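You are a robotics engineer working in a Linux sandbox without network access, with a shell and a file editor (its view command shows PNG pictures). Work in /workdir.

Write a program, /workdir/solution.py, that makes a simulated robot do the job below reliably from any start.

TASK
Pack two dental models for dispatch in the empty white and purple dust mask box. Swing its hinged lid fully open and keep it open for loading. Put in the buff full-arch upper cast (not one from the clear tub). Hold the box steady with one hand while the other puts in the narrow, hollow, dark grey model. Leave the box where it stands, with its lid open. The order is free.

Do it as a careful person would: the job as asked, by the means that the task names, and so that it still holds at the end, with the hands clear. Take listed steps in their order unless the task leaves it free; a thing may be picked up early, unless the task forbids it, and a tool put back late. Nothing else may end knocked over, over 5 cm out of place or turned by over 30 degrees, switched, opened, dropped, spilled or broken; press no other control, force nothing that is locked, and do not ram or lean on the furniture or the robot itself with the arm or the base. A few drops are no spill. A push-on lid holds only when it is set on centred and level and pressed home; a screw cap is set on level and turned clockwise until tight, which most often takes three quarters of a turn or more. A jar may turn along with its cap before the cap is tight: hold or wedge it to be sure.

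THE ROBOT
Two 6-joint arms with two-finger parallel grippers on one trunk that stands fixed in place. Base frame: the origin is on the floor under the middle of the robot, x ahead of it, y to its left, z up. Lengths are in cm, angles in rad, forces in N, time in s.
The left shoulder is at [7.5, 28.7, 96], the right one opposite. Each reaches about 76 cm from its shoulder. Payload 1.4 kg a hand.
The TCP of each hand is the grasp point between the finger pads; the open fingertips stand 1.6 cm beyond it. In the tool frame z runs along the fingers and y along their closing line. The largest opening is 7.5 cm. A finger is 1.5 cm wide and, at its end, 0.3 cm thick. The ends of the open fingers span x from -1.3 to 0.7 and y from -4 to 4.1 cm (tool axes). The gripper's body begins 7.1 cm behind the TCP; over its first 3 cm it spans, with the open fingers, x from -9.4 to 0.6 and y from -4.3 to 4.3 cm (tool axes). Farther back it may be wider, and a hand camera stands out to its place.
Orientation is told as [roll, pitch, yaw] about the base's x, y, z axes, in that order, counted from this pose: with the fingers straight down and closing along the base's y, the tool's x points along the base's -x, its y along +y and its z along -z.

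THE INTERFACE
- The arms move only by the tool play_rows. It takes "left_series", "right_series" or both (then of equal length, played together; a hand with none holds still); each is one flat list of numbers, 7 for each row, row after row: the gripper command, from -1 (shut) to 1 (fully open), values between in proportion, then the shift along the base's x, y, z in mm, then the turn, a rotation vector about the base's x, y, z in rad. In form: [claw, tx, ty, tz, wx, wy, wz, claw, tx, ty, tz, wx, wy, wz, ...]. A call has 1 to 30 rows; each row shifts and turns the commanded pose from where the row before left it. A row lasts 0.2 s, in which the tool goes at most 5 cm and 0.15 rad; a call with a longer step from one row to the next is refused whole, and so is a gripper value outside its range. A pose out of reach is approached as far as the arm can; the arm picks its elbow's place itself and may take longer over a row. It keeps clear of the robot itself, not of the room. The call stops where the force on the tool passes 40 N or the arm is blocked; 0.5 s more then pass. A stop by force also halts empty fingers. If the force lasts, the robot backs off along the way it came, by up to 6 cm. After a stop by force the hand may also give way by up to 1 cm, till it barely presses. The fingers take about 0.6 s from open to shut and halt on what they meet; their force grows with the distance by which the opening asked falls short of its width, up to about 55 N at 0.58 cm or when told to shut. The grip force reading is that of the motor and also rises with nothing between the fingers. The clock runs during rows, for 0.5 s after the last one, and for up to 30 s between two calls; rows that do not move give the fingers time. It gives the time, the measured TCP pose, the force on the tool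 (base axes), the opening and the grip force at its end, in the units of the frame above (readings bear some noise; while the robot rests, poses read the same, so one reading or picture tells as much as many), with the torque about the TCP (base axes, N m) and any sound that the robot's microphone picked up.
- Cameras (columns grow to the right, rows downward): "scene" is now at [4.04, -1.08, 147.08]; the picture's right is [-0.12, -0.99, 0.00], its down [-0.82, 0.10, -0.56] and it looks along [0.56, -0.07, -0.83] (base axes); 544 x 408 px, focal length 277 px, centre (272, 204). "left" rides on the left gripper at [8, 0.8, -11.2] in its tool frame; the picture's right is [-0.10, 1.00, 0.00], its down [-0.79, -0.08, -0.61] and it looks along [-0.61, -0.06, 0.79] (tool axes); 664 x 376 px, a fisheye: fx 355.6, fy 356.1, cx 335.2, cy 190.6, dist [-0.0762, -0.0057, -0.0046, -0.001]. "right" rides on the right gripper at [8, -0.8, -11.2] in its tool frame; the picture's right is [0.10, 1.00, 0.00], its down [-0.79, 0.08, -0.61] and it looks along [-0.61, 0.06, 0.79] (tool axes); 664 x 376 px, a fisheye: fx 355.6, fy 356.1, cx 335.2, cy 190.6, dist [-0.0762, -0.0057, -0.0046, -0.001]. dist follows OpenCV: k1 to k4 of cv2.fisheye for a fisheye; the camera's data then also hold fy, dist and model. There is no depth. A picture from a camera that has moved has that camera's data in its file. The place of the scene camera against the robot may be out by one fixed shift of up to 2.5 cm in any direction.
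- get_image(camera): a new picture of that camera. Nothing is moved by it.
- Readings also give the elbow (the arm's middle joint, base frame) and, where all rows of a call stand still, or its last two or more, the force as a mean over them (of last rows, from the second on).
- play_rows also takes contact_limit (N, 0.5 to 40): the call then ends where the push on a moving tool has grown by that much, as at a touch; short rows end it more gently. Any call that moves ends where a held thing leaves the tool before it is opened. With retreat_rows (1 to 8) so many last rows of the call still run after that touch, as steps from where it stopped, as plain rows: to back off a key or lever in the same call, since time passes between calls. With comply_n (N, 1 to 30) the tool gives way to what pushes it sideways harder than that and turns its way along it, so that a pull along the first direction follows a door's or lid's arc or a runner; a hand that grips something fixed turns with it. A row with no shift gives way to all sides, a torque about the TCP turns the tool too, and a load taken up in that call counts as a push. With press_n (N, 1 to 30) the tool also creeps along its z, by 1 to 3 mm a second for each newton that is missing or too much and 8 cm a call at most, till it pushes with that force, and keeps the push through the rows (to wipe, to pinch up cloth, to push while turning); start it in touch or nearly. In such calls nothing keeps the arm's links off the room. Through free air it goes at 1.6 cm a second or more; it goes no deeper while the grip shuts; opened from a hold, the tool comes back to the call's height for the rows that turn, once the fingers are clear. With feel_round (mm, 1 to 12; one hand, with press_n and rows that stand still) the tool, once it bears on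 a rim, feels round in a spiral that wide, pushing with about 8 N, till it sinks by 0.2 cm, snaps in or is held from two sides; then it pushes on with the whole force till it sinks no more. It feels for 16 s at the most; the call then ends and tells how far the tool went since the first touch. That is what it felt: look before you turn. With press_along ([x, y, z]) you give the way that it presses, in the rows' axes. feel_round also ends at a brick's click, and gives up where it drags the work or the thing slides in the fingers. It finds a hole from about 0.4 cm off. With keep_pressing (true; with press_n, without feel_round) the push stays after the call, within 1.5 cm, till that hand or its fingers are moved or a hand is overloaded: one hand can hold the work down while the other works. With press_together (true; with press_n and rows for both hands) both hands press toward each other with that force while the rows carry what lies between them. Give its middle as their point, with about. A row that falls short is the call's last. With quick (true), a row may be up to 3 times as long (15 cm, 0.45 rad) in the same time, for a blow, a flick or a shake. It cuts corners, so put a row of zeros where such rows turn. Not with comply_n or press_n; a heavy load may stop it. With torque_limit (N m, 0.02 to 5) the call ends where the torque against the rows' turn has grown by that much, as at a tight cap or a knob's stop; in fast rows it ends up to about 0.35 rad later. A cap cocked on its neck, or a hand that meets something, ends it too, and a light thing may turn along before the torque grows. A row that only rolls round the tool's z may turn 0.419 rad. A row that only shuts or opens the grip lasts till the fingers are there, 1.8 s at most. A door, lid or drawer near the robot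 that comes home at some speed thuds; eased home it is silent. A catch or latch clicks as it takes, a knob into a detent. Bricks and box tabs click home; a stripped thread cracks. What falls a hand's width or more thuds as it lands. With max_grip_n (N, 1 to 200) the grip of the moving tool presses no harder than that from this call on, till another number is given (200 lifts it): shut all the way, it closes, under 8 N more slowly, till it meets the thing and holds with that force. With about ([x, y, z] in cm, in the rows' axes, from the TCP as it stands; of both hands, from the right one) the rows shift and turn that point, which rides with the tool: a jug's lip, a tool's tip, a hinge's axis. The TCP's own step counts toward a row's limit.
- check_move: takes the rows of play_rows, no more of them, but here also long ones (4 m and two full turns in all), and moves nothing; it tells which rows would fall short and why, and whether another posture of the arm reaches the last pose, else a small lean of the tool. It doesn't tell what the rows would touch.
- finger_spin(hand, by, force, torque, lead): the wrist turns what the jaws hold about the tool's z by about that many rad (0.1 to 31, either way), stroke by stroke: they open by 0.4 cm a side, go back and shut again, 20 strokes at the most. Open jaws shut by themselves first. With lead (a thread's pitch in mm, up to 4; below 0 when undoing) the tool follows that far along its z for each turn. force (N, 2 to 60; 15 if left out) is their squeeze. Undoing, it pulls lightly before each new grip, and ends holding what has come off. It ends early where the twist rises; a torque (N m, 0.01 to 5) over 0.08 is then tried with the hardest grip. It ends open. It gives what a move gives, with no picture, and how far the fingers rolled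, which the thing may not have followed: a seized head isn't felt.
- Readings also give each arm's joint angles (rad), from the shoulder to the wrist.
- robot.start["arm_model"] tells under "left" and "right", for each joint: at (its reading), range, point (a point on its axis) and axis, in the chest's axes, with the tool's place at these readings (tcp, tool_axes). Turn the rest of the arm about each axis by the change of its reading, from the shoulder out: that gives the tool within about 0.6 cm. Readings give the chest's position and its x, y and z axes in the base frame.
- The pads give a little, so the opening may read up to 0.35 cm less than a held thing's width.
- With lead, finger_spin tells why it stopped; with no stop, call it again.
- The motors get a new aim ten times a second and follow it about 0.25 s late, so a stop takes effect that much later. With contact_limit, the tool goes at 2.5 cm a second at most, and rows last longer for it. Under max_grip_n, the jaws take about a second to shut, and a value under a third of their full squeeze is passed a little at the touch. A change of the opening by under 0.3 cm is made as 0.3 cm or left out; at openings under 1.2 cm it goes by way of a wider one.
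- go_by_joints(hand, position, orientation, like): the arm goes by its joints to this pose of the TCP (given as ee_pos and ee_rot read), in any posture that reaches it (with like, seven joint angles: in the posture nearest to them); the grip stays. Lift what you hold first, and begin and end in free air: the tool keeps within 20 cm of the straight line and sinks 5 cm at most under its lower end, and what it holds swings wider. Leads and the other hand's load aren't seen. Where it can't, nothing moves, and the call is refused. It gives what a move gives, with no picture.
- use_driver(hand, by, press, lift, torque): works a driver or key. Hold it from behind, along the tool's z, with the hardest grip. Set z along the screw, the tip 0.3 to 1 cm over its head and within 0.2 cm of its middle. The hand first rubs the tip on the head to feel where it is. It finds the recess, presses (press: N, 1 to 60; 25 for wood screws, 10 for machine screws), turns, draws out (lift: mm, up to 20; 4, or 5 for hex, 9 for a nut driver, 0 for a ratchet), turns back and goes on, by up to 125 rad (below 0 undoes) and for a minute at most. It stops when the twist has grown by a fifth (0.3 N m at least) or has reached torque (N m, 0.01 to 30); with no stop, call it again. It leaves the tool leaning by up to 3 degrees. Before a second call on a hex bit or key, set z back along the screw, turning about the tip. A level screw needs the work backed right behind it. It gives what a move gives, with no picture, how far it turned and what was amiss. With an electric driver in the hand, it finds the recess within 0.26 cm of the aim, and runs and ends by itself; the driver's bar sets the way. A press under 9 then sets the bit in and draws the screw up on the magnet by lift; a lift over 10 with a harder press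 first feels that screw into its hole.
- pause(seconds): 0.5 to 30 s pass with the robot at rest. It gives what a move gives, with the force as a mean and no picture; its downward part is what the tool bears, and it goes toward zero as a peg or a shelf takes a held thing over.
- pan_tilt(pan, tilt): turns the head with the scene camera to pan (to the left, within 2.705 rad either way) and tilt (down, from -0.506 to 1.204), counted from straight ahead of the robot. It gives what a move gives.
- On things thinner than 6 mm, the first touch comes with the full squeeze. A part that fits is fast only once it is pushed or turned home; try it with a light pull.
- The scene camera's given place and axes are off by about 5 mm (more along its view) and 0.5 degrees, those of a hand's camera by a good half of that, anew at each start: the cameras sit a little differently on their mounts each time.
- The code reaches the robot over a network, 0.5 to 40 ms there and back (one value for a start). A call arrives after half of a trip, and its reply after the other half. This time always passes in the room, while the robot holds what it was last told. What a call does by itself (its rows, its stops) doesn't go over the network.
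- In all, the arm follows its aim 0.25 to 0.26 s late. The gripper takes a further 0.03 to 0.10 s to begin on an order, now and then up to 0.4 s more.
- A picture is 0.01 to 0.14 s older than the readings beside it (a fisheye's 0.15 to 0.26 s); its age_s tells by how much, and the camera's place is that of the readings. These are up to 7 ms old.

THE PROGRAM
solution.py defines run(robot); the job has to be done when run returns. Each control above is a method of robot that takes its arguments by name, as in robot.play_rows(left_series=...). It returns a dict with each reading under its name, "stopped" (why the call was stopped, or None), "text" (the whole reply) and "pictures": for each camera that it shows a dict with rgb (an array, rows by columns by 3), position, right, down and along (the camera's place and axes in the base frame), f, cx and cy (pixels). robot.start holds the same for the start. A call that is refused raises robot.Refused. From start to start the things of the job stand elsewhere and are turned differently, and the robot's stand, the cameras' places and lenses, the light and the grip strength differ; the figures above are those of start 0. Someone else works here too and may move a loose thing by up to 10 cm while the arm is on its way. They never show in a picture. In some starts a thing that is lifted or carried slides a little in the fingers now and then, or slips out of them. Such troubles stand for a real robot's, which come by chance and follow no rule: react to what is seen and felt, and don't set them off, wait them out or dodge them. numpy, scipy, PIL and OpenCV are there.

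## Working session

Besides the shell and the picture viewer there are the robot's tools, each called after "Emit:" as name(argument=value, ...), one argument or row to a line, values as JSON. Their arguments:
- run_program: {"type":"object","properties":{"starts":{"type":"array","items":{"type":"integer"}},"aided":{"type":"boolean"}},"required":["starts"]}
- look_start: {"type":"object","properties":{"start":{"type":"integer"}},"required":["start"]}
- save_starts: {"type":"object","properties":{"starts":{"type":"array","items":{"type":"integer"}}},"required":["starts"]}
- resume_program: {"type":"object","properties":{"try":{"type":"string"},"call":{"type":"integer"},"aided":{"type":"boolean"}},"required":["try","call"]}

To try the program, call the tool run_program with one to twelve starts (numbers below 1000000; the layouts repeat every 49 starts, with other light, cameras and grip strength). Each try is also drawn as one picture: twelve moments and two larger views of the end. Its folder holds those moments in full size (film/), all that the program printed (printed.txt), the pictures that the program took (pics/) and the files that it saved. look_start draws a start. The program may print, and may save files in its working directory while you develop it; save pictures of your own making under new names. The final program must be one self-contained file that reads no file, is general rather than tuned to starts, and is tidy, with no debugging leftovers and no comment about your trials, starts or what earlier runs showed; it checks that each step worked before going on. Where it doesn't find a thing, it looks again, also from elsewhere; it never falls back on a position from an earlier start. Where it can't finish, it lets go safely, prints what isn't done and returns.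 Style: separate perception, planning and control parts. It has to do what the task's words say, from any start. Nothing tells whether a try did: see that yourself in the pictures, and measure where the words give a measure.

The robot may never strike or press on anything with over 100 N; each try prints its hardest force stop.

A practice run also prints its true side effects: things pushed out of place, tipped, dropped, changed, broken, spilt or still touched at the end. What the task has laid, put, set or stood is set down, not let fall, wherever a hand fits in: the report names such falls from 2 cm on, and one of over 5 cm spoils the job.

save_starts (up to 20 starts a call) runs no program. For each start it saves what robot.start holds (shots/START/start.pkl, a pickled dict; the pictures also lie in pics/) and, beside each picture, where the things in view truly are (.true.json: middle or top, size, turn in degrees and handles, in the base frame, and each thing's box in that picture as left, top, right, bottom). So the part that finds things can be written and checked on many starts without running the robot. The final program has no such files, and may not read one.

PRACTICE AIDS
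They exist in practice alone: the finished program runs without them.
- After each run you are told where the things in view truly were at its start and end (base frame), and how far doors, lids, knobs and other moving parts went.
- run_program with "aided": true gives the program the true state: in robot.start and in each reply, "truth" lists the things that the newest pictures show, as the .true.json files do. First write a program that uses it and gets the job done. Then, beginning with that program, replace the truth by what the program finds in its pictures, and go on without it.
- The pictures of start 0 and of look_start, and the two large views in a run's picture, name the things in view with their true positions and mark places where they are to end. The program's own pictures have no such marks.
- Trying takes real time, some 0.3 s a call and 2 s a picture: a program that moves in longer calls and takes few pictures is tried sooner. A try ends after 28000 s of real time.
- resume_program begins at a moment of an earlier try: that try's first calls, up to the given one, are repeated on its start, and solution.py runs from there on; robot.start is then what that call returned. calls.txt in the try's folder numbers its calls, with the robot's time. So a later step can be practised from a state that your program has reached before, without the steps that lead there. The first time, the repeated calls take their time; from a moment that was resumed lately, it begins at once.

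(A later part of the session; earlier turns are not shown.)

```bash
cd /workdir && cat src/e_job.py
```

```text
# =====================================================================================
# The job
# =====================================================================================

PARK = {side: joints_for(side, (np.array([20.0, 48 * sign, 105]), tool_axes(0.9 * sign, 0.2, 0, 0)))[0]
        for side, sign in zip(SIDES, (1, -1))}
HEAD_AIMS = ((0.0, 0.85), (0.3, 0.75), (-0.3, 0.95))
GRIP_FORCE = {CAST: 30, MODEL: 22}
WIDE_ENOUGH_FOR_A_FINGER = 0.35
EMPTY_GAP = 0.7
MOST_STEPS = 14


class Worker:
    """What is known of the bench, and the ways to move over it and to look at it."""

    def __init__(self, robot):
        self.body = Body(robot)
        self.rng = np.random.default_rng(0)
        self.box, self.clutter, self.things, self.packed = None, None, {}, []
        self.offsets = dict.fromkeys(SIDES, NO_OFFSET)
        self.sightings = {side: [] for side in SIDES}
        self.head_offset = NO_OFFSET
        self.mounts = dict.fromkeys(SIDES, np.zeros(3))
        self.gaps = dict.fromkeys(SIDES, FULL_GAP)
        self.loads = dict.fromkeys(SIDES)

    def room(self):
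        return Room(self.box, dict(self.offsets), dict(self.things), self.clutter,
                    {side: (self.body.joints(side), self.gaps[side]) for side in SIDES})

    def joints(self, side, pose):
        return joints_for(side, self.offsets[side].read(pose))[0]

    def true_pose(self, side):
        return self.offsets[side].true(self.body.pose(side))

    def on_box(self, pose):
        return compose(self.box.pose, pose)

    # ------------------------------------------------------------ moving

    def travel(self, side, goal):
        """Take an arm to a posture by a clear way."""
        start = self.body.joints(side)
        if np.abs(goal - start).max() > 0.04:
            way, cost = plan_path(self.room(), side, start, goal, self.gaps[side], self.rng, self.loads[side])
            if cost > 15:
                raise Setback(f"no clear way for the {side} arm")
            self.body.follow({side: way})

    def glide(self, goals, pace=1.0, free=True):
        """Take hands straight to true poses."""
        ways = {}
        for side, goal in goals.items():
            here = self.true_pose(side)
            shares = np.linspace(0, 1, 5)[:, None]
            ways[side] = self.joints(side, (here[0] + shares * (goal[0] - here[0]),
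                                            rotation(shares * turn_between(here[1], goal[1])) @ here[1]))
            ways[side][0] = self.body.joints(side)
        self.body.follow(ways, pace, free)

    def held_back(self, side, move, step):
        return (tip_of(self.true_pose(side)) - tip_of(move.at(step))) @ move.out

    def descend(self, side, move, steps):
        """Come in along a move by stages, each of which makes up for the error of the one before."""
        for step in steps:
            self.glide({side: move.at(step)})
            if step < steps[0] and self.held_back(side, move, step) > (0.9 if step >= 1 else 1.4):
                raise Setback(f"something is in the way of the {side} hand")

    def bear_on(self, moves, firmness):
        """Creep in along moves until the hands are held back by so many cm in all; give the step they were sent to."""
        for step in np.arange(0.3, -1.9, -0.3):
            self.body.follow({side: [self.joints(side, move.at(step + 0.3)), self.joints(side, move.at(step))]
                              for side, move in moves.items()}, free=False)
            if sum(self.held_back(side, move, step) for side, move in moves.items()) > firmness:
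                break
        return step

    def open_to(self, gaps):
        gaps = {side: gap for side, gap in gaps.items() if gap != self.gaps[side]}
        if gaps:
            self.body.set_gap(gaps)
            self.gaps.update(gaps)

    def park(self):
        if self.box is None:
            self.body.follow({side: [self.body.joints(side), PARK[side]] for side in SIDES})
        for side in sorted(SIDES, key=lambda side: -self.body.pose(side)[0][2]) if self.box else ():
            self.travel(side, PARK[side])

    def go_look(self, side, target, distance, toward=None):
        pose, _ = plan_look(self.room(), side, target, distance, self.gaps[side], self.rng, toward, self.loads[side])
        self.travel(side, self.joints(side, pose))

    # ------------------------------------------------------------ looking

    def view(self, camera):
        room = self.room()
        arms = [room.bulk(side, *room.arms[side]) for side in SIDES if side != camera]
        picture = self.body.picture(camera)
        if camera not in SIDES:
            return View(picture, arms=arms)
        tool, gap = self.body.pose(camera), self.body.gap(camera)
        if not self.sightings[camera]:
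            self.mounts[camera] = mount_shift([View(picture, tool, gap)])
        return View(picture, tool, gap, self.mounts[camera], arms)

    def usual_offset(self, side):
        """A hand's offset, averaged over all its sightings of the box."""
        sightings = self.sightings[side]
        weights = [1 / (0.15 ** 2 + sighting.doubt ** 2) for sighting in sightings]
        return Offset(np.average([sighting.offset.shift for sighting in sightings], 0, weights),
                      np.average([sighting.offset.turn for sighting in sightings], 0, weights))

    def map_bench(self, view):
        """Find the models that are still to be packed, and the clutter, in a picture of the head camera."""
        top = Top(view, self.head_offset, self.box, (22, -62), (98, 66), 0.2)
        for shape in (CAST, MODEL):
            find = None if shape in self.packed else top.best_find(shape, self.box)
            if find:
                self.things[shape] = find.pose
        self.clutter = top.clutter(self.box, self.things)

    def spot_box(self, lids):
        """Search the whole bench for the box with the head camera, turning the head if need be."""
        for aim in HEAD_AIMS:
            self.body.turn_head(*aim)
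            view = self.view("scene")
            sighting = search_box(view, self.head_offset, lids)
            if sighting:
                return view, sighting.box
        raise Setback("the box is not to be seen")

    def calibrate(self):
        """Find the shut box, and measure by it how the hands and the head truly lie against their readings."""
        view, box = self.spot_box([0.0])
        self.box = replace(box, lid=0.0)
        self.map_bench(view)
        views = {}
        for side in SIDES:
            self.go_look(side, self.box.middle, 25)
            views[side] = self.view(side)
        sightings = align_hands(views, self.box)
        self.park()
        view = self.view("scene")
        box = replace(sightings["left"].box, lid=0.0)
        overview = BoxFitter(view).fit(box, NO_OFFSET, spread_of(0.01, 0.03, 0.002, 1.3, 0.006))
        if min(sighting.share for sighting in (overview, *sightings.values())) < 0.65:
            raise Setback("the cameras do not agree on the box")
        self.box, self.head_offset = box, overview.offset
        for side, sighting in sightings.items():
            self.offsets[side] = sighting.offset
            self.sightings[side].append(replace(sighting, doubt=0.4))
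        self.map_bench(view)

    def survey(self):
        """Measure the box, its lid and what lies on the bench anew with the head camera."""
        view = self.view("scene")
        sighting = track_box(view, self.head_offset, self.box)
        if not sighting:
            view, box = self.spot_box([0.0, 0.6, LID_STOP])
            sighting = track_box(view, self.head_offset, box)
        if not sighting:
            raise Setback("the box was lost from sight")
        self.move_box(sighting.box)
        self.offsets = {side: self.usual_offset(side) for side in SIDES}
        self.map_bench(view)

    def move_box(self, box):
        """Take note of the box's new pose; what is packed goes with it."""
        change = compose(box.pose, inverse(self.box.pose))
        self.things.update({shape: compose(change, self.things[shape]) for shape in self.packed})
        self.box = replace(box, lid=float(np.clip(box.lid, 0, LID_STOP)))

    def sight_box(self, side, nudged=False):
        """Refit a hand's offset to the box in its picture, and the box too where it may have been nudged."""
        spread = spread_of(0.7, 0.07, 0.04, 0.3, 0.018) if nudged else spread_of(0.01, 0.001, 0.04, 0.5, 0.02)
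        sighting = BoxFitter(self.view(side)).fit(self.box, self.usual_offset(side), spread, 3)
        if sighting.share > 0.62 and sighting.support > 40:
            self.move_box(sighting.box)
            self.offsets[side] = sighting.offset
            if not nudged:
                self.sightings[side].append(sighting)
            return
        overview = BoxFitter(self.view("scene")).fit(self.box, self.head_offset, spread_of(0.5, 0.05, 0.04))
        if overview.share < 0.55 or overview.support < 25:
            raise Setback("the box is not where it was")
        self.move_box(overview.box)

    def sight_thing(self, side, shape, middle, least_fit=0.68):
        """Whether a hand's camera sees a thing on the bench round a place."""
        top = Top(self.view(side), self.offsets[side], self.box, middle[:2] - 20, middle[:2] + 20, 0.12)
        finds = [find for find in top.finds(shape) if find.fit > least_fit and np.linalg.norm(find.pose[0] - middle) < 15]
        if finds:
            self.things[shape] = finds[0].pose
        return bool(finds)

    def sight_in_box(self, camera, shape):
        """Whether a camera sees a thing lie in the box."""
        place = seen_in_box(self.view(camera), self.offsets.get(camera, self.head_offset), self.box, shape)
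        if place is not None:
            self.things[shape] = place, self.things.get(shape, self.box.pose)[1]
            self.packed.append(shape)
        return place is not None

    def look_into_box(self, side, shape):
        self.go_look(side, self.box.middle - 2 * UP, 24)
        return self.sight_in_box(side, shape)

    def search(self, shape):
        """Look for a lost thing: in the box, with the head turned, then all round the box with the hands."""
        for side in SIDES:
            if self.look_into_box(side, shape):
                return
            self.park()
        for aim in HEAD_AIMS[::-1]:
            self.body.turn_head(*aim)
            self.map_bench(self.view("scene"))
        for side, sign in zip(SIDES, (1, -1)):
            for step in ((5, 14), (-14, 5), (-8, 25)):
                if shape in self.things:
                    return
                middle = self.box.middle + [step[0], sign * step[1], Shape.MIDDLE - RIM / 2]
                self.go_look(side, middle, 28)
                self.sight_thing(side, shape, middle, 0.75)
            self.park()


class Job(Worker):
    """The steps of the job, each tried again after a setback."""

    def __init__(self, robot):
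        super().__init__(robot)
        self.exits, self.sources = dict.fromkeys(SIDES), dict.fromkeys(SIDES)
        self.squeeze = 1.2
        self.open_enough = LID_STOP - np.radians(1.5)

    # ------------------------------------------------------------ the lid

    def crack_lid(self):
        """Lift the lid a little way between the shut fingers of both hands."""
        crack = plan_crack(self.room(), self.rng)

        def moves(angle, away=0.0):
            return {side: Move(shifted(contact.following(angle), away * contact.away), -contact.press).on(self.box.pose)
                    for side, contact in crack.contacts.items()}

        def poses(step, angle, away=0.0):
            return {side: move.at(step) for side, move in moves(angle, away).items()}

        self.open_to(dict.fromkeys(SIDES, 0.0))
        for side in SIDES:
            self.travel(side, self.joints(side, poses(1.4, self.box.lid, 1.2)[side]))
            self.sight_box(side)
        self.exits = {side: self.box.pose[1] @ (contact.away - contact.press) for side, contact in crack.contacts.items()}
        for step, away in ((1.4, 0.4), (1.1, 0.1), (0.6, 0.0)):
            self.glide(poses(step, self.box.lid, away))
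        step = self.bear_on(moves(self.box.lid), self.squeeze)
        self.squeeze = min(self.squeeze + 0.4, 2.4)
        lift = [poses(step, angle) for angle in np.linspace(self.box.lid, crack.angle, 7)]
        self.body.follow({side: [self.joints(side, stage[side]) for stage in lift] for side in SIDES}, 0.5, free=False)
        self.body.follow({side: [self.joints(side, lift[-1][side]), self.joints(side, pose)]
                          for side, pose in poses(1.2, crack.angle, 0.8).items()}, 0.7)
        self.exits = dict.fromkeys(SIDES)
        self.box = replace(self.box, lid=crack.angle)

    def swing_lid(self):
        """Push the lid from below toward its stop."""
        stroke = plan_stroke(self.room(), self.rng)
        side = stroke.side
        self.open_to({side: 0.0})
        self.go_look(side, self.box.middle + 3 * UP, 24, self.on_box(stroke.entry)[1])
        self.sight_box(side)
        self.travel(side, self.joints(side, self.on_box(stroke.entry)))
        way = [self.joints(side, self.on_box(pose)) for pose in stroke.poses]
        for part in (way[:1], way[1:-2], way[-2:], [self.joints(side, self.on_box(stroke.leave))]):
            self.body.follow({side: [self.body.joints(side), *part]}, 0.8)
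        self.box = replace(self.box, lid=min(stroke.angle, LID_STOP))
        if stroke.angle > LID_STOP:
            self.open_enough = max(self.open_enough - np.radians(1.5), LID_STOP - np.radians(7))

    # ------------------------------------------------------------ the models

    def pick(self, side, shape, spot):
        """Take a thing from the bench, and give the plan by which it was taken."""
        def look():
            if not self.sight_thing(side, shape, self.things[shape][0]):
                del self.things[shape]
                raise Setback(f"the {shape.name} is not where it was")

        self.open_to({side: FULL_GAP})
        self.go_look(side, self.things[shape][0], 22)
        look()
        self.open_to({side: shape.gap})
        for _ in range(4):
            transfer = plan_transfer(self.room(), side, shape, self.rng, spot)
            planned = carried(self.things[shape], shape.skin)
            self.travel(side, self.joints(side, transfer.pick.on(self.things[shape]).at(4.8)))
            look()
            if np.abs(carried(self.things[shape], shape.skin) - planned).max() < 1.2:
                break
        move = self.sources[side] = transfer.pick.on(self.things[shape])
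        self.exits[side] = 4.5 * move.out
        self.descend(side, move, (3.8, 2.7, 1.4, 0.5, 0.0))
        self.body.set_gap({side: 0.0}, GRIP_FORCE[shape], 3)
        if abs(self.body.gap(side) - transfer.width) > 1.2:
            raise Setback(f"the fingers did not shut well on the {shape.name}")
        self.gaps[side], self.loads[side] = release_gap(transfer.width), carried(transfer.held, shape.skin)
        self.exits[side] = 4.5 * UP
        del self.things[shape]
        self.leave(side)
        self.check_grip(side, shape)
        return transfer

    def check_grip(self, side, shape):
        if self.body.gap(side) < EMPTY_GAP:
            raise Setback(f"the {shape.name} is not in the fingers")

    def place(self, side, shape, transfer):
        """Set a held thing down in the box and draw the fingers out."""
        self.travel(side, self.joints(side, transfer.place.on(self.box.pose).at(8.0)))
        self.check_grip(side, shape)
        self.sight_box(side, nudged=shape is MODEL)
        move = transfer.place.on(self.box.pose)
        self.exits[side] = 8.0 * move.out
        self.descend(side, move, (7.0, 5.8, 4.2, 2.6, 1.1, 0.0))
        self.check_grip(side, shape)
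        self.loads[side] = None
        self.leave(side)
        position, axes = compose(move.pose, transfer.held)
        self.things[shape] = position - UP * transfer.fall, axes

    def put_back(self, side):
        """Set a held thing down where it was taken from."""
        move = self.sources[side]
        self.travel(side, self.joints(side, shifted(move.pose, 4.5 * UP)))
        for height in (2.0, 0.2):
            self.glide({side: shifted(move.pose, height * UP)})
        self.loads[side], self.exits[side] = None, 4.5 * move.out
        self.leave(side)

    def steady(self, side, hold):
        """Pinch a wall of the box, or press on its rim."""
        self.open_to({side: hold.gap})
        self.travel(side, self.joints(side, hold.move.on(self.box.pose).at(4.5)))
        self.sight_box(side)
        move = hold.move.on(self.box.pose)
        self.exits[side] = 4.0 * move.out
        if hold.gap:
            self.descend(side, move, (3.6, 2.5, 1.1, 0.0))
            self.body.set_gap({side: 0.0}, 6, 3)
            self.glide({side: shifted(move.pose, -0.5 * UP)}, free=False)
        else:
            self.descend(side, move, (3.0, 1.6, 0.6))
            self.bear_on({side: move}, 0.6)

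    def leave(self, side):
        """Draw a hand back from what it touches, letting go unless it carries a thing."""
        step, self.exits[side] = self.exits[side], None
        if step is not None:
            if self.loads[side] is None:
                self.body.set_gap({side: self.gaps[side]})
            self.glide({side: shifted(self.true_pose(side), step)})

    def pack(self, shape):
        """Put a thing into the box and see that it lies there. The cast leaves the model its end of the box."""
        spot = None
        if shape is CAST and MODEL in self.things:
            later = plan_roles(self.room().without(CAST), MODEL, self.rng, True).transfer
            spot = np.copysign(5.0, -compose(later.place.pose, later.held)[0][0])
        roles = plan_roles(self.room(), shape, self.rng, shape is MODEL, spot)
        side = roles.side
        if roles.hold:
            self.steady(OTHER[side], roles.hold)
        self.place(side, shape, self.pick(side, shape, spot))
        self.sight_in_box(side, shape)
        self.leave(OTHER[side])
        if not self.look_into_box(side, shape) and shape not in self.packed:
            del self.things[shape]

    # ------------------------------------------------------------ the whole

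    def undone(self):
        lid = [] if self.box and self.box.lid > self.open_enough else ["open the lid"]
        return lid + [f"put in the {shape.name}" for shape in (CAST, MODEL) if shape not in self.packed]

    def next_step(self):
        shape = MODEL if CAST in self.packed else CAST
        if self.box.lid < WIDE_ENOUGH_FOR_A_FINGER:
            self.crack_lid()
        elif self.box.lid <= self.open_enough:
            self.swing_lid()
        elif shape in self.things:
            self.pack(shape)
        else:
            self.search(shape)

    def stand_back(self):
        """Set down what is still held, let go of the box and take both arms out of the picture."""
        for side in sorted(SIDES, key=lambda side: self.loads[side] is None):
            if self.loads[side] is not None and self.body.gap(side) < EMPTY_GAP:
                self.loads[side], self.gaps[side] = None, 0.0
            self.leave(side)
            if self.loads[side] is not None:
                self.put_back(side)
        self.park()

    def run(self):
        for steps_left in range(MOST_STEPS, -1, -1):
            try:
                self.stand_back()
                if self.sightings["left"]:
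                    self.survey()
                else:
                    self.calibrate()
                if not (steps_left and self.undone()):
                    break
                self.next_step()
            except (Setback, self.body.robot.Refused) as setback:
                print("Setback:", setback)
        for step in self.undone():
            print("Not done:", step)


def run(robot):
    Job(robot).run()
```

```bash
cd /workdir && cat dev/hooks.py dry.py lib.py build.py lg.sh; cat dev/split.py dev/verb.py
```

```text
# ---- dev hooks
import pickle,time,traceback
np.set_printoptions(precision=2,suppress=True,linewidth=200)
LOG=open('log.txt','w');G={'n':0,'truth':{},'calls':0,'job':None}
def log(*a):
    _print(f"[{G['calls']}]",*a,file=LOG);LOG.flush()
def _truth(o):
    for t in o.get('truth') or []: G['truth'][t['name']]=t
class _Robot:
    def __init__(s,r): s.r=r;s.start=r.start;s.Refused=r.Refused;_truth(r.start)
    def __getattr__(s,n):
        def f(**k):
            o=getattr(s.r,n)(**k);G['calls']+=1;_truth(o)
            ex=[l for l in o.get('text','').split('\n') if l and not l.startswith(('time','left','right','chest','head','truth'))]
            if n=='play_rows' and (ex or o['stopped']): log('  NOTE',str(ex)[:300],o['stopped'])
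            if G.get('watch') and n=='play_rows': log('   lift',tb(),G['truth']['dust mask box']['centre'][2],o['left_ee_pos'],o['right_ee_pos'])
            if n=='get_image':
                G['n']+=1;c=k['camera'];j=G['job']
                pickle.dump(dict(cam=o['pictures'][c],name=c,read={k:v for k,v in j.body.reading.items() if k not in('pictures','truth')},truth=dict(G['truth']),
                  box=None if j.box is None else (j.box.x,j.box.y,j.box.yaw,j.box.lid),off={h:(o.shift,o.turn) for h,o in dict(j.offsets,scene=j.head_offset).items()},mounts=j.mounts,things={k.name:v for k,v in j.things.items()}),open(f"snap{G['n']:02d}_{c}.pkl",'wb'))
            return o
        return f
def tb():
    b=G['truth'].get('dust mask box');l=G['truth'].get('dust mask box lid')
    return f"TRUE {b['centre'][:2]} {b['yaw']} t{b['tilt']} lid {l['now']}" if b and l else ''
def fb(b): return f"box {b.x:.1f} {b.y:.1f} {np.degrees(b.yaw):.0f} lid {np.degrees(b.lid):.0f}"
def fo(o): return f"{o.shift}{np.degrees(o.turn).round(1)}"
def wrap(owner,name,after):
    old=getattr(owner,name) if owner else globals()[name]
    def new(*a,**k):
        t=time.time();r=old(*a,**k);m=after(r,*a,**k)
        if m: log(name,m,f'({time.time()-t:.0f}s)')
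        return r
    setattr(owner,name,new) if owner else globals().__setitem__(name,new)
_fit=BoxFitter.fit
def fit(s,*a,**k):
    r=_fit(s,*a,**k);G.setdefault('fits',[]).append(r);return r
BoxFitter.fit=fit
def lastfits():
    F=G.pop('fits',[]);F=sorted(F,key=lambda s:-s.support*s.share)[:2];return ' '.join(f'<{f.support:.0f} {f.share:.2f} d{f.doubt:.2f} l{np.degrees(f.box.lid):.0f}>' for f in F)
def tt(shape):
    t=G['truth'].get({CAST:'buff upper cast',MODEL:'hollow printed model'}[shape]);return f"TRUE {t['centre']} {t['yaw']} t{t['tilt']}" if t else ''
def fp(p): return f"{p[0].round(1)} {np.degrees(np.arctan2(p[1][1,0],p[1][0,0])):.0f} up{p[1][2,2]:.1f}"
def fth(j): return ' '.join(k.name[0]+fp(p) for k,p in j.things.items())
wrap(Worker,'calibrate',lambda r,j:f"{fb(j.box)} {tb()} L{fo(j.offsets['left'])} R{fo(j.offsets['right'])} H{j.head_offset.shift} {lastfits()} "+fth(j))
wrap(Worker,'survey',lambda r,j:f"#{G['n']} {fb(j.box)} {tb()} {lastfits()} {fth(j)} | {tt(CAST)} {tt(MODEL)}")
wrap(Worker,'sight_box',lambda r,j,side,*a,**k:f"#{G['n']} {side[0]} {fb(j.box)} {tb()} {fo(j.offsets[side])} {lastfits()}")
wrap(Worker,'sight_thing',lambda r,j,side,shape,*a:f"#{G['n']} {side[0]} {r} {fp(j.things[shape]) if r else ''} {tt(shape)}")
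wrap(Worker,'sight_in_box',lambda r,j,side,shape,*a:f"#{G['n']} {side[0]} {r} {tt(shape)} {tb()}")
wrap(None,'plan_roles',lambda r,room,shape,*a:f"{shape.name} {r.side[0]} {r.cost:.1f} "+(f"{'pinch' if r.hold.gap else 'press'} {r.hold.cost:.1f}" if r.hold else ''))
wrap(Job,'steady',lambda r,j,*a:tb())
_print=print
def print(*a): log('PRINT',*a,lastfits(),tb());_print(*a)
JL=[]
_pl=Body._play
def pl(s,rows,**k):
    q0={h:s.joints(h) for h in rows}
    try: _pl(s,rows,**k)
    finally:
        for h in rows: JL.append((G['calls'],h,q0[h],joints_for(h,s.arms[h].aim)[0],s.joints(h),s.arms[h].heading.copy(),s.arms[h].sag.copy(),len(rows[h])))
Body._play=pl
_cr=Job.crack_lid
def cr(s):
    G['crack']=True
    try: _cr(s)
    finally: G['crack']=False
Job.crack_lid=cr
_fo=Body.follow
def fol(s,ways,pace=3.5,free=True):
    global ROWS_PER_CALL
    G['watch']=G.get('crack') and pace in(.5,.7)
    if G['watch'] and SPLIT: ROWS_PER_CALL=3
    try: _fo(s,ways,pace,free)
    finally: ROWS_PER_CALL=30;G['watch']=False
Body.follow=fol
SPLIT=False
wrap(None,'plan_path',lambda r,room,side,*a:r[1]>1 and f"{side[0]} cost {r[1]:.1f}")
wrap(None,'plan_look',lambda r,room,side,*a:r[1]>3 and f"{side[0]} cost {r[1]:.1f}")
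wrap(None,'plan_crack',lambda c,*a:f"{c.cost:.2f} ang {np.degrees(c.angle):.0f} "+' '.join(f"{k.point[:2].round(1)} b{np.degrees(np.arcsin(k.away[2])):.0f}" for k in c.contacts.values()))
wrap(None,'plan_stroke',lambda c,*a:f"{c.side[0]} {c.cost:.2f} ->{np.degrees(c.angle):.0f}")
for n in('plan_transfer',): wrap(None,n,lambda c,room,side,shape,*a,**k:f"{side[0]} {shape.name} {c.cost:.2f} fall {c.fall:.1f} at {fp(compose(c.place.pose,c.held))}")
wrap(None,'plan_holds',lambda H,*a:' '.join(f"{'pinch' if h.gap else 'press'} {h.cost:.1f} {h.move.pose[0][:2].round()}" for h in H[:3]))
wrap(Body,'set_gap',lambda r,b,gaps,force=200,*a:force<100 and ' '.join(f"{h[0]} gap {b.gap(h)} F {b.reading[h+'_grasp_force']}" for h in gaps))
def _ferr(r,b,ways,pace=0,free=True):
    E={h:tip_of(b.pose(h))-tip_of(pose_at(h,w[-1])) for h,w in ways.items()}
    if VERBOSE or (not free and G.get('crack')) or max(np.linalg.norm(e) for e in E.values())>1.0: return ' '.join(f"{h[0]} {e}" for h,e in E.items())
wrap(Body,'follow',_ferr)
VERBOSE=False
_de=Worker.descend
def de(s,side,move,steps):
    E=[];g=Worker.glide
    def gl(j,goals,*a,**k): g(j,goals,*a,**k);E.append(tip_of(j.true_pose(side))-tip_of(goals[side]))
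    Worker.glide=gl
    try: _de(s,side,move,steps)
    finally: Worker.glide=g;log('descend',side[0],' '.join(str(e.round(1)) for e in E))
Worker.descend=de
wrap(Worker,'bear_on',lambda r,j,m,f:f"{r:.1f} "+' '.join(f"{h[0]} {tip_of(j.true_pose(h))-tip_of(v.at(r))}" for h,v in m.items()))
_init=Job.__init__
def init(s,r): _init(s,r);G['job']=s
Job.__init__=init
_run=run
def run(robot):
    try: _run(_Robot(robot))
    except Exception:
        log(traceback.format_exc());print(traceback.format_exc()[-600:])
    pickle.dump(JL,open('joints.pkl','wb'))
    log('END',G['job'].body.reading['time'])
# offline dry run: ideal arms, perception replaced by the layout's truth. usage: dry.py starts...
import sys,os,glob,json,pickle,time,importlib.util,numpy as np
from multiprocessing import Pool
def one(s):
    os.makedirs(f'/tmp/dry{s}',exist_ok=True);os.chdir(f'/tmp/dry{s}')
    src=''.join(open(f).read() for f in sorted(glob.glob('/workdir/src/[a-e]*.py')))
    import types;M=types.ModuleType('sol');sys.modules['sol']=M;g=M.__dict__;exec(compile(src,'sol','exec'),g)
    T={t['name']:t for f in glob.glob(f'/workdir/shots/{s}/pics/*.true.json') for t in json.load(open(f))['things']}
    b=T['dust mask box'];P=lambda n:(np.array([*T[n]['centre'][:2],75.3]),M.about(2,np.radians(T[n]['yaw'])))
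    st=pickle.load(open(f'/workdir/shots/{s}/start.pkl','rb'))
    class R:
        Refused=KeyError
        def __init__(r):
            r.start=st;r.t=0;r.gap=dict.fromkeys(M.SIDES,7.5);r.width={}
            r.p={h:(np.array(st[h+'_ee_pos']),M.Rotation.from_euler('xyz',st[h+'_ee_rot']).as_matrix()@M.FINGERS_DOWN) for h in M.SIDES}
        def read(r):
            o=dict(time=r.t,stopped=None,text='')
            for h in M.SIDES:
                o[h+'_ee_pos']=r.p[h][0].round(2);o[h+'_ee_rot']=M.Rotation.from_matrix(r.p[h][1]@M.FINGERS_DOWN).as_euler('xyz')
                o[h+'_joint angles']=np.insert(M.joints_for(h,r.p[h])[0],2,0);o[h+'_finger_gap']=r.gap[h];o[h+'_grasp_force']=0
            return o
        def play_rows(r,max_grip_n=200,**k):
            for h in M.SIDES:
                rows=np.reshape(k.get(h+'_series',[]),(-1,7));assert len(rows)<=30
                for row in rows:
                    assert np.linalg.norm(row[1:4])<=50 and np.linalg.norm(row[4:])<=.15 and abs(row[0])<=1
                    r.p[h]=r.p[h][0]+row[1:4]/10,M.rotation(row[4:])@r.p[h][1]
                    if row[0]>-1: r.width.pop(h,0)
                    elif 15<max_grip_n<100: r.width[h]=W['width']
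                    r.gap[h]=max((row[0]+1)*3.75,r.width.get(h,0))
                if len(rows): n=len(rows)
            r.t+=.2*n+.5;return r.read()
        def pan_tilt(r,**k): return r.read()
    W={};M.JOINT_FRICTION=M.JOINT_FRICTION*0;M.FRICTION_PER_CM_OF_REACH=M.JOINT_FRICTION;Wk=M.Worker
    def calibrate(j):
        j.box=M.Box(*b['centre'][:2],np.radians(b['yaw']));j.things={M.CAST:P('buff upper cast'),M.MODEL:P('hollow printed model')}
        for h in M.SIDES: j.go_look(h,j.box.middle,25)
        j.park();j.sightings['left'].append(1)
    Wk.calibrate=calibrate;Wk.survey=lambda j:None;Wk.sight_box=lambda j,*a,**k:None;Wk.sight_thing=lambda j,*a,**k:True
    Wk.sight_in_box=lambda j,c,sh:(sh in j.packed or j.packed.append(sh),True)[1]
    if hasattr(Wk,'sight_held'): Wk.sight_held=lambda j,side,sh,held:held
    pt=M.plan_transfer
    def ptw(*a,**k): r=pt(*a,**k);W['width']=r.width;return r
    M.plan_transfer=ptw
    H=open('/workdir/dev/hooks.py').read().replace("if n=='get_image'","if 0").replace("if G.get('watch') and","if 0 and");exec(compile(H,'hooks','exec'),g)
    t=time.time();M.run(R());L=open('log.txt').read().split('\n')
    keep=[l.split('] ',1)[-1] for l in L if any(w in l for w in('plan_path','plan_look','PRINT','Error','plan_roles'))]
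    tr=[l.split('] ',1)[-1].split(' at')[0][14:]+' x'+l.split('[')[2].split()[0] for l,m in zip(L,L[1:]) if 'plan_transfer' in l and ('sight_thing' in m or 'plan_path' in m)]
    ho=[l.split('plan_holds ')[1][:9] for l in L if 'plan_holds' in l]
    import re
    return re.sub(r' \(\d+s\)|plan_|buff |dark ','',f"{s:2d} {time.time()-t:.0f}s {'; '.join(keep)} || {'; '.join(tr)}")
if __name__=='__main__':
    for r in Pool(2,maxtasksperchild=1).imap(one,[int(x) for x in sys.argv[1:]]): print(r,flush=True)
import glob,pickle,json,time,sys
for f in sorted(glob.glob('/workdir/src/[a-e]*.py')): exec(compile(open(f).read(),f,'exec'))
from mont import mont
np.set_printoptions(precision=2,suppress=True,linewidth=200)
def readpose(r,h): return np.array(r[h+'_ee_pos'],float),Rotation.from_euler('xyz',r[h+'_ee_rot']).as_matrix()@FINGERS_DOWN
def loadsnap(f,mount=np.zeros(3)):
    S=pickle.load(open(f,'rb'));h=S['name']
    v=View(S['cam']) if h=='scene' else View(S['cam'],readpose(S['read'],h),S['read'][h+'_finger_gap'],mount)
    b=S['truth'].get('dust mask box');l=S['truth'].get('dust mask box lid')
    return S,v,(Box(*b['centre'][:2],np.radians(b['yaw']),np.radians(l['now'])) if b and l else None)
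def drawbox(v,s,im=None,col=(0,255,0),gain=1.3):
    if im is None:
        im=np.clip(v.rgb[...,::-1]*gain,0,255).astype(np.uint8)
        cs,_=cv2.findContours(v.own.astype(np.uint8),cv2.RETR_LIST,cv2.CHAIN_APPROX_NONE);cv2.drawContours(im,cs,-1,(255,255,0),1)
    f=BoxFitter(v);st=np.concatenate([[s.box.x,s.box.y,s.box.yaw,s.box.lid],s.offset.shift,s.offset.turn])
    P,cam,(px,_)=f._locate(st);r=box_surface(cam[0],unit(P-cam[0]),s.box.lid)[0]
    for p in px[r>np.linalg.norm(P-cam[0],axis=1)-.35]: cv2.circle(im,tuple(int(x) for x in np.round(p)),0 if v.tool is None else 1,col,-1)
    return im
def layout(s):
    T={}
    for f in glob.glob(f'/workdir/shots/{s}/pics/*.true.json'):
        for t in json.load(open(f))['things']: T[t['name']]=t
    b=T['dust mask box'];return Box(*b['centre'][:2],np.radians(b['yaw'])),T
import sys,glob
s=''.join(open(f).read() for f in sorted(glob.glob('/workdir/src/[a-e]*.py')))
for f in sys.argv[1:]: s+=open(f'/workdir/dev/{f}.py').read()
open('/workdir/solution.py','w').write(s);compile(s,'s','exec');print(len(s.split('\n')),'lines')
#!/bin/bash
# lg.sh run [pattern-to-drop]
sed -E 's/ \([0-9]+s\)$//; s/TRUE /T/g; s/  +/ /g; s/\[ /[/g; s/sight_/s_/; s/plan_/p_/; s/\.0([], ])/\1/g' runs/$1/log.txt | grep -Ev "${2:- follow |lift|p_transfer|p_holds}" | cut -c1-${3:-210}
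SPLIT=True
VERBOSE=True
```

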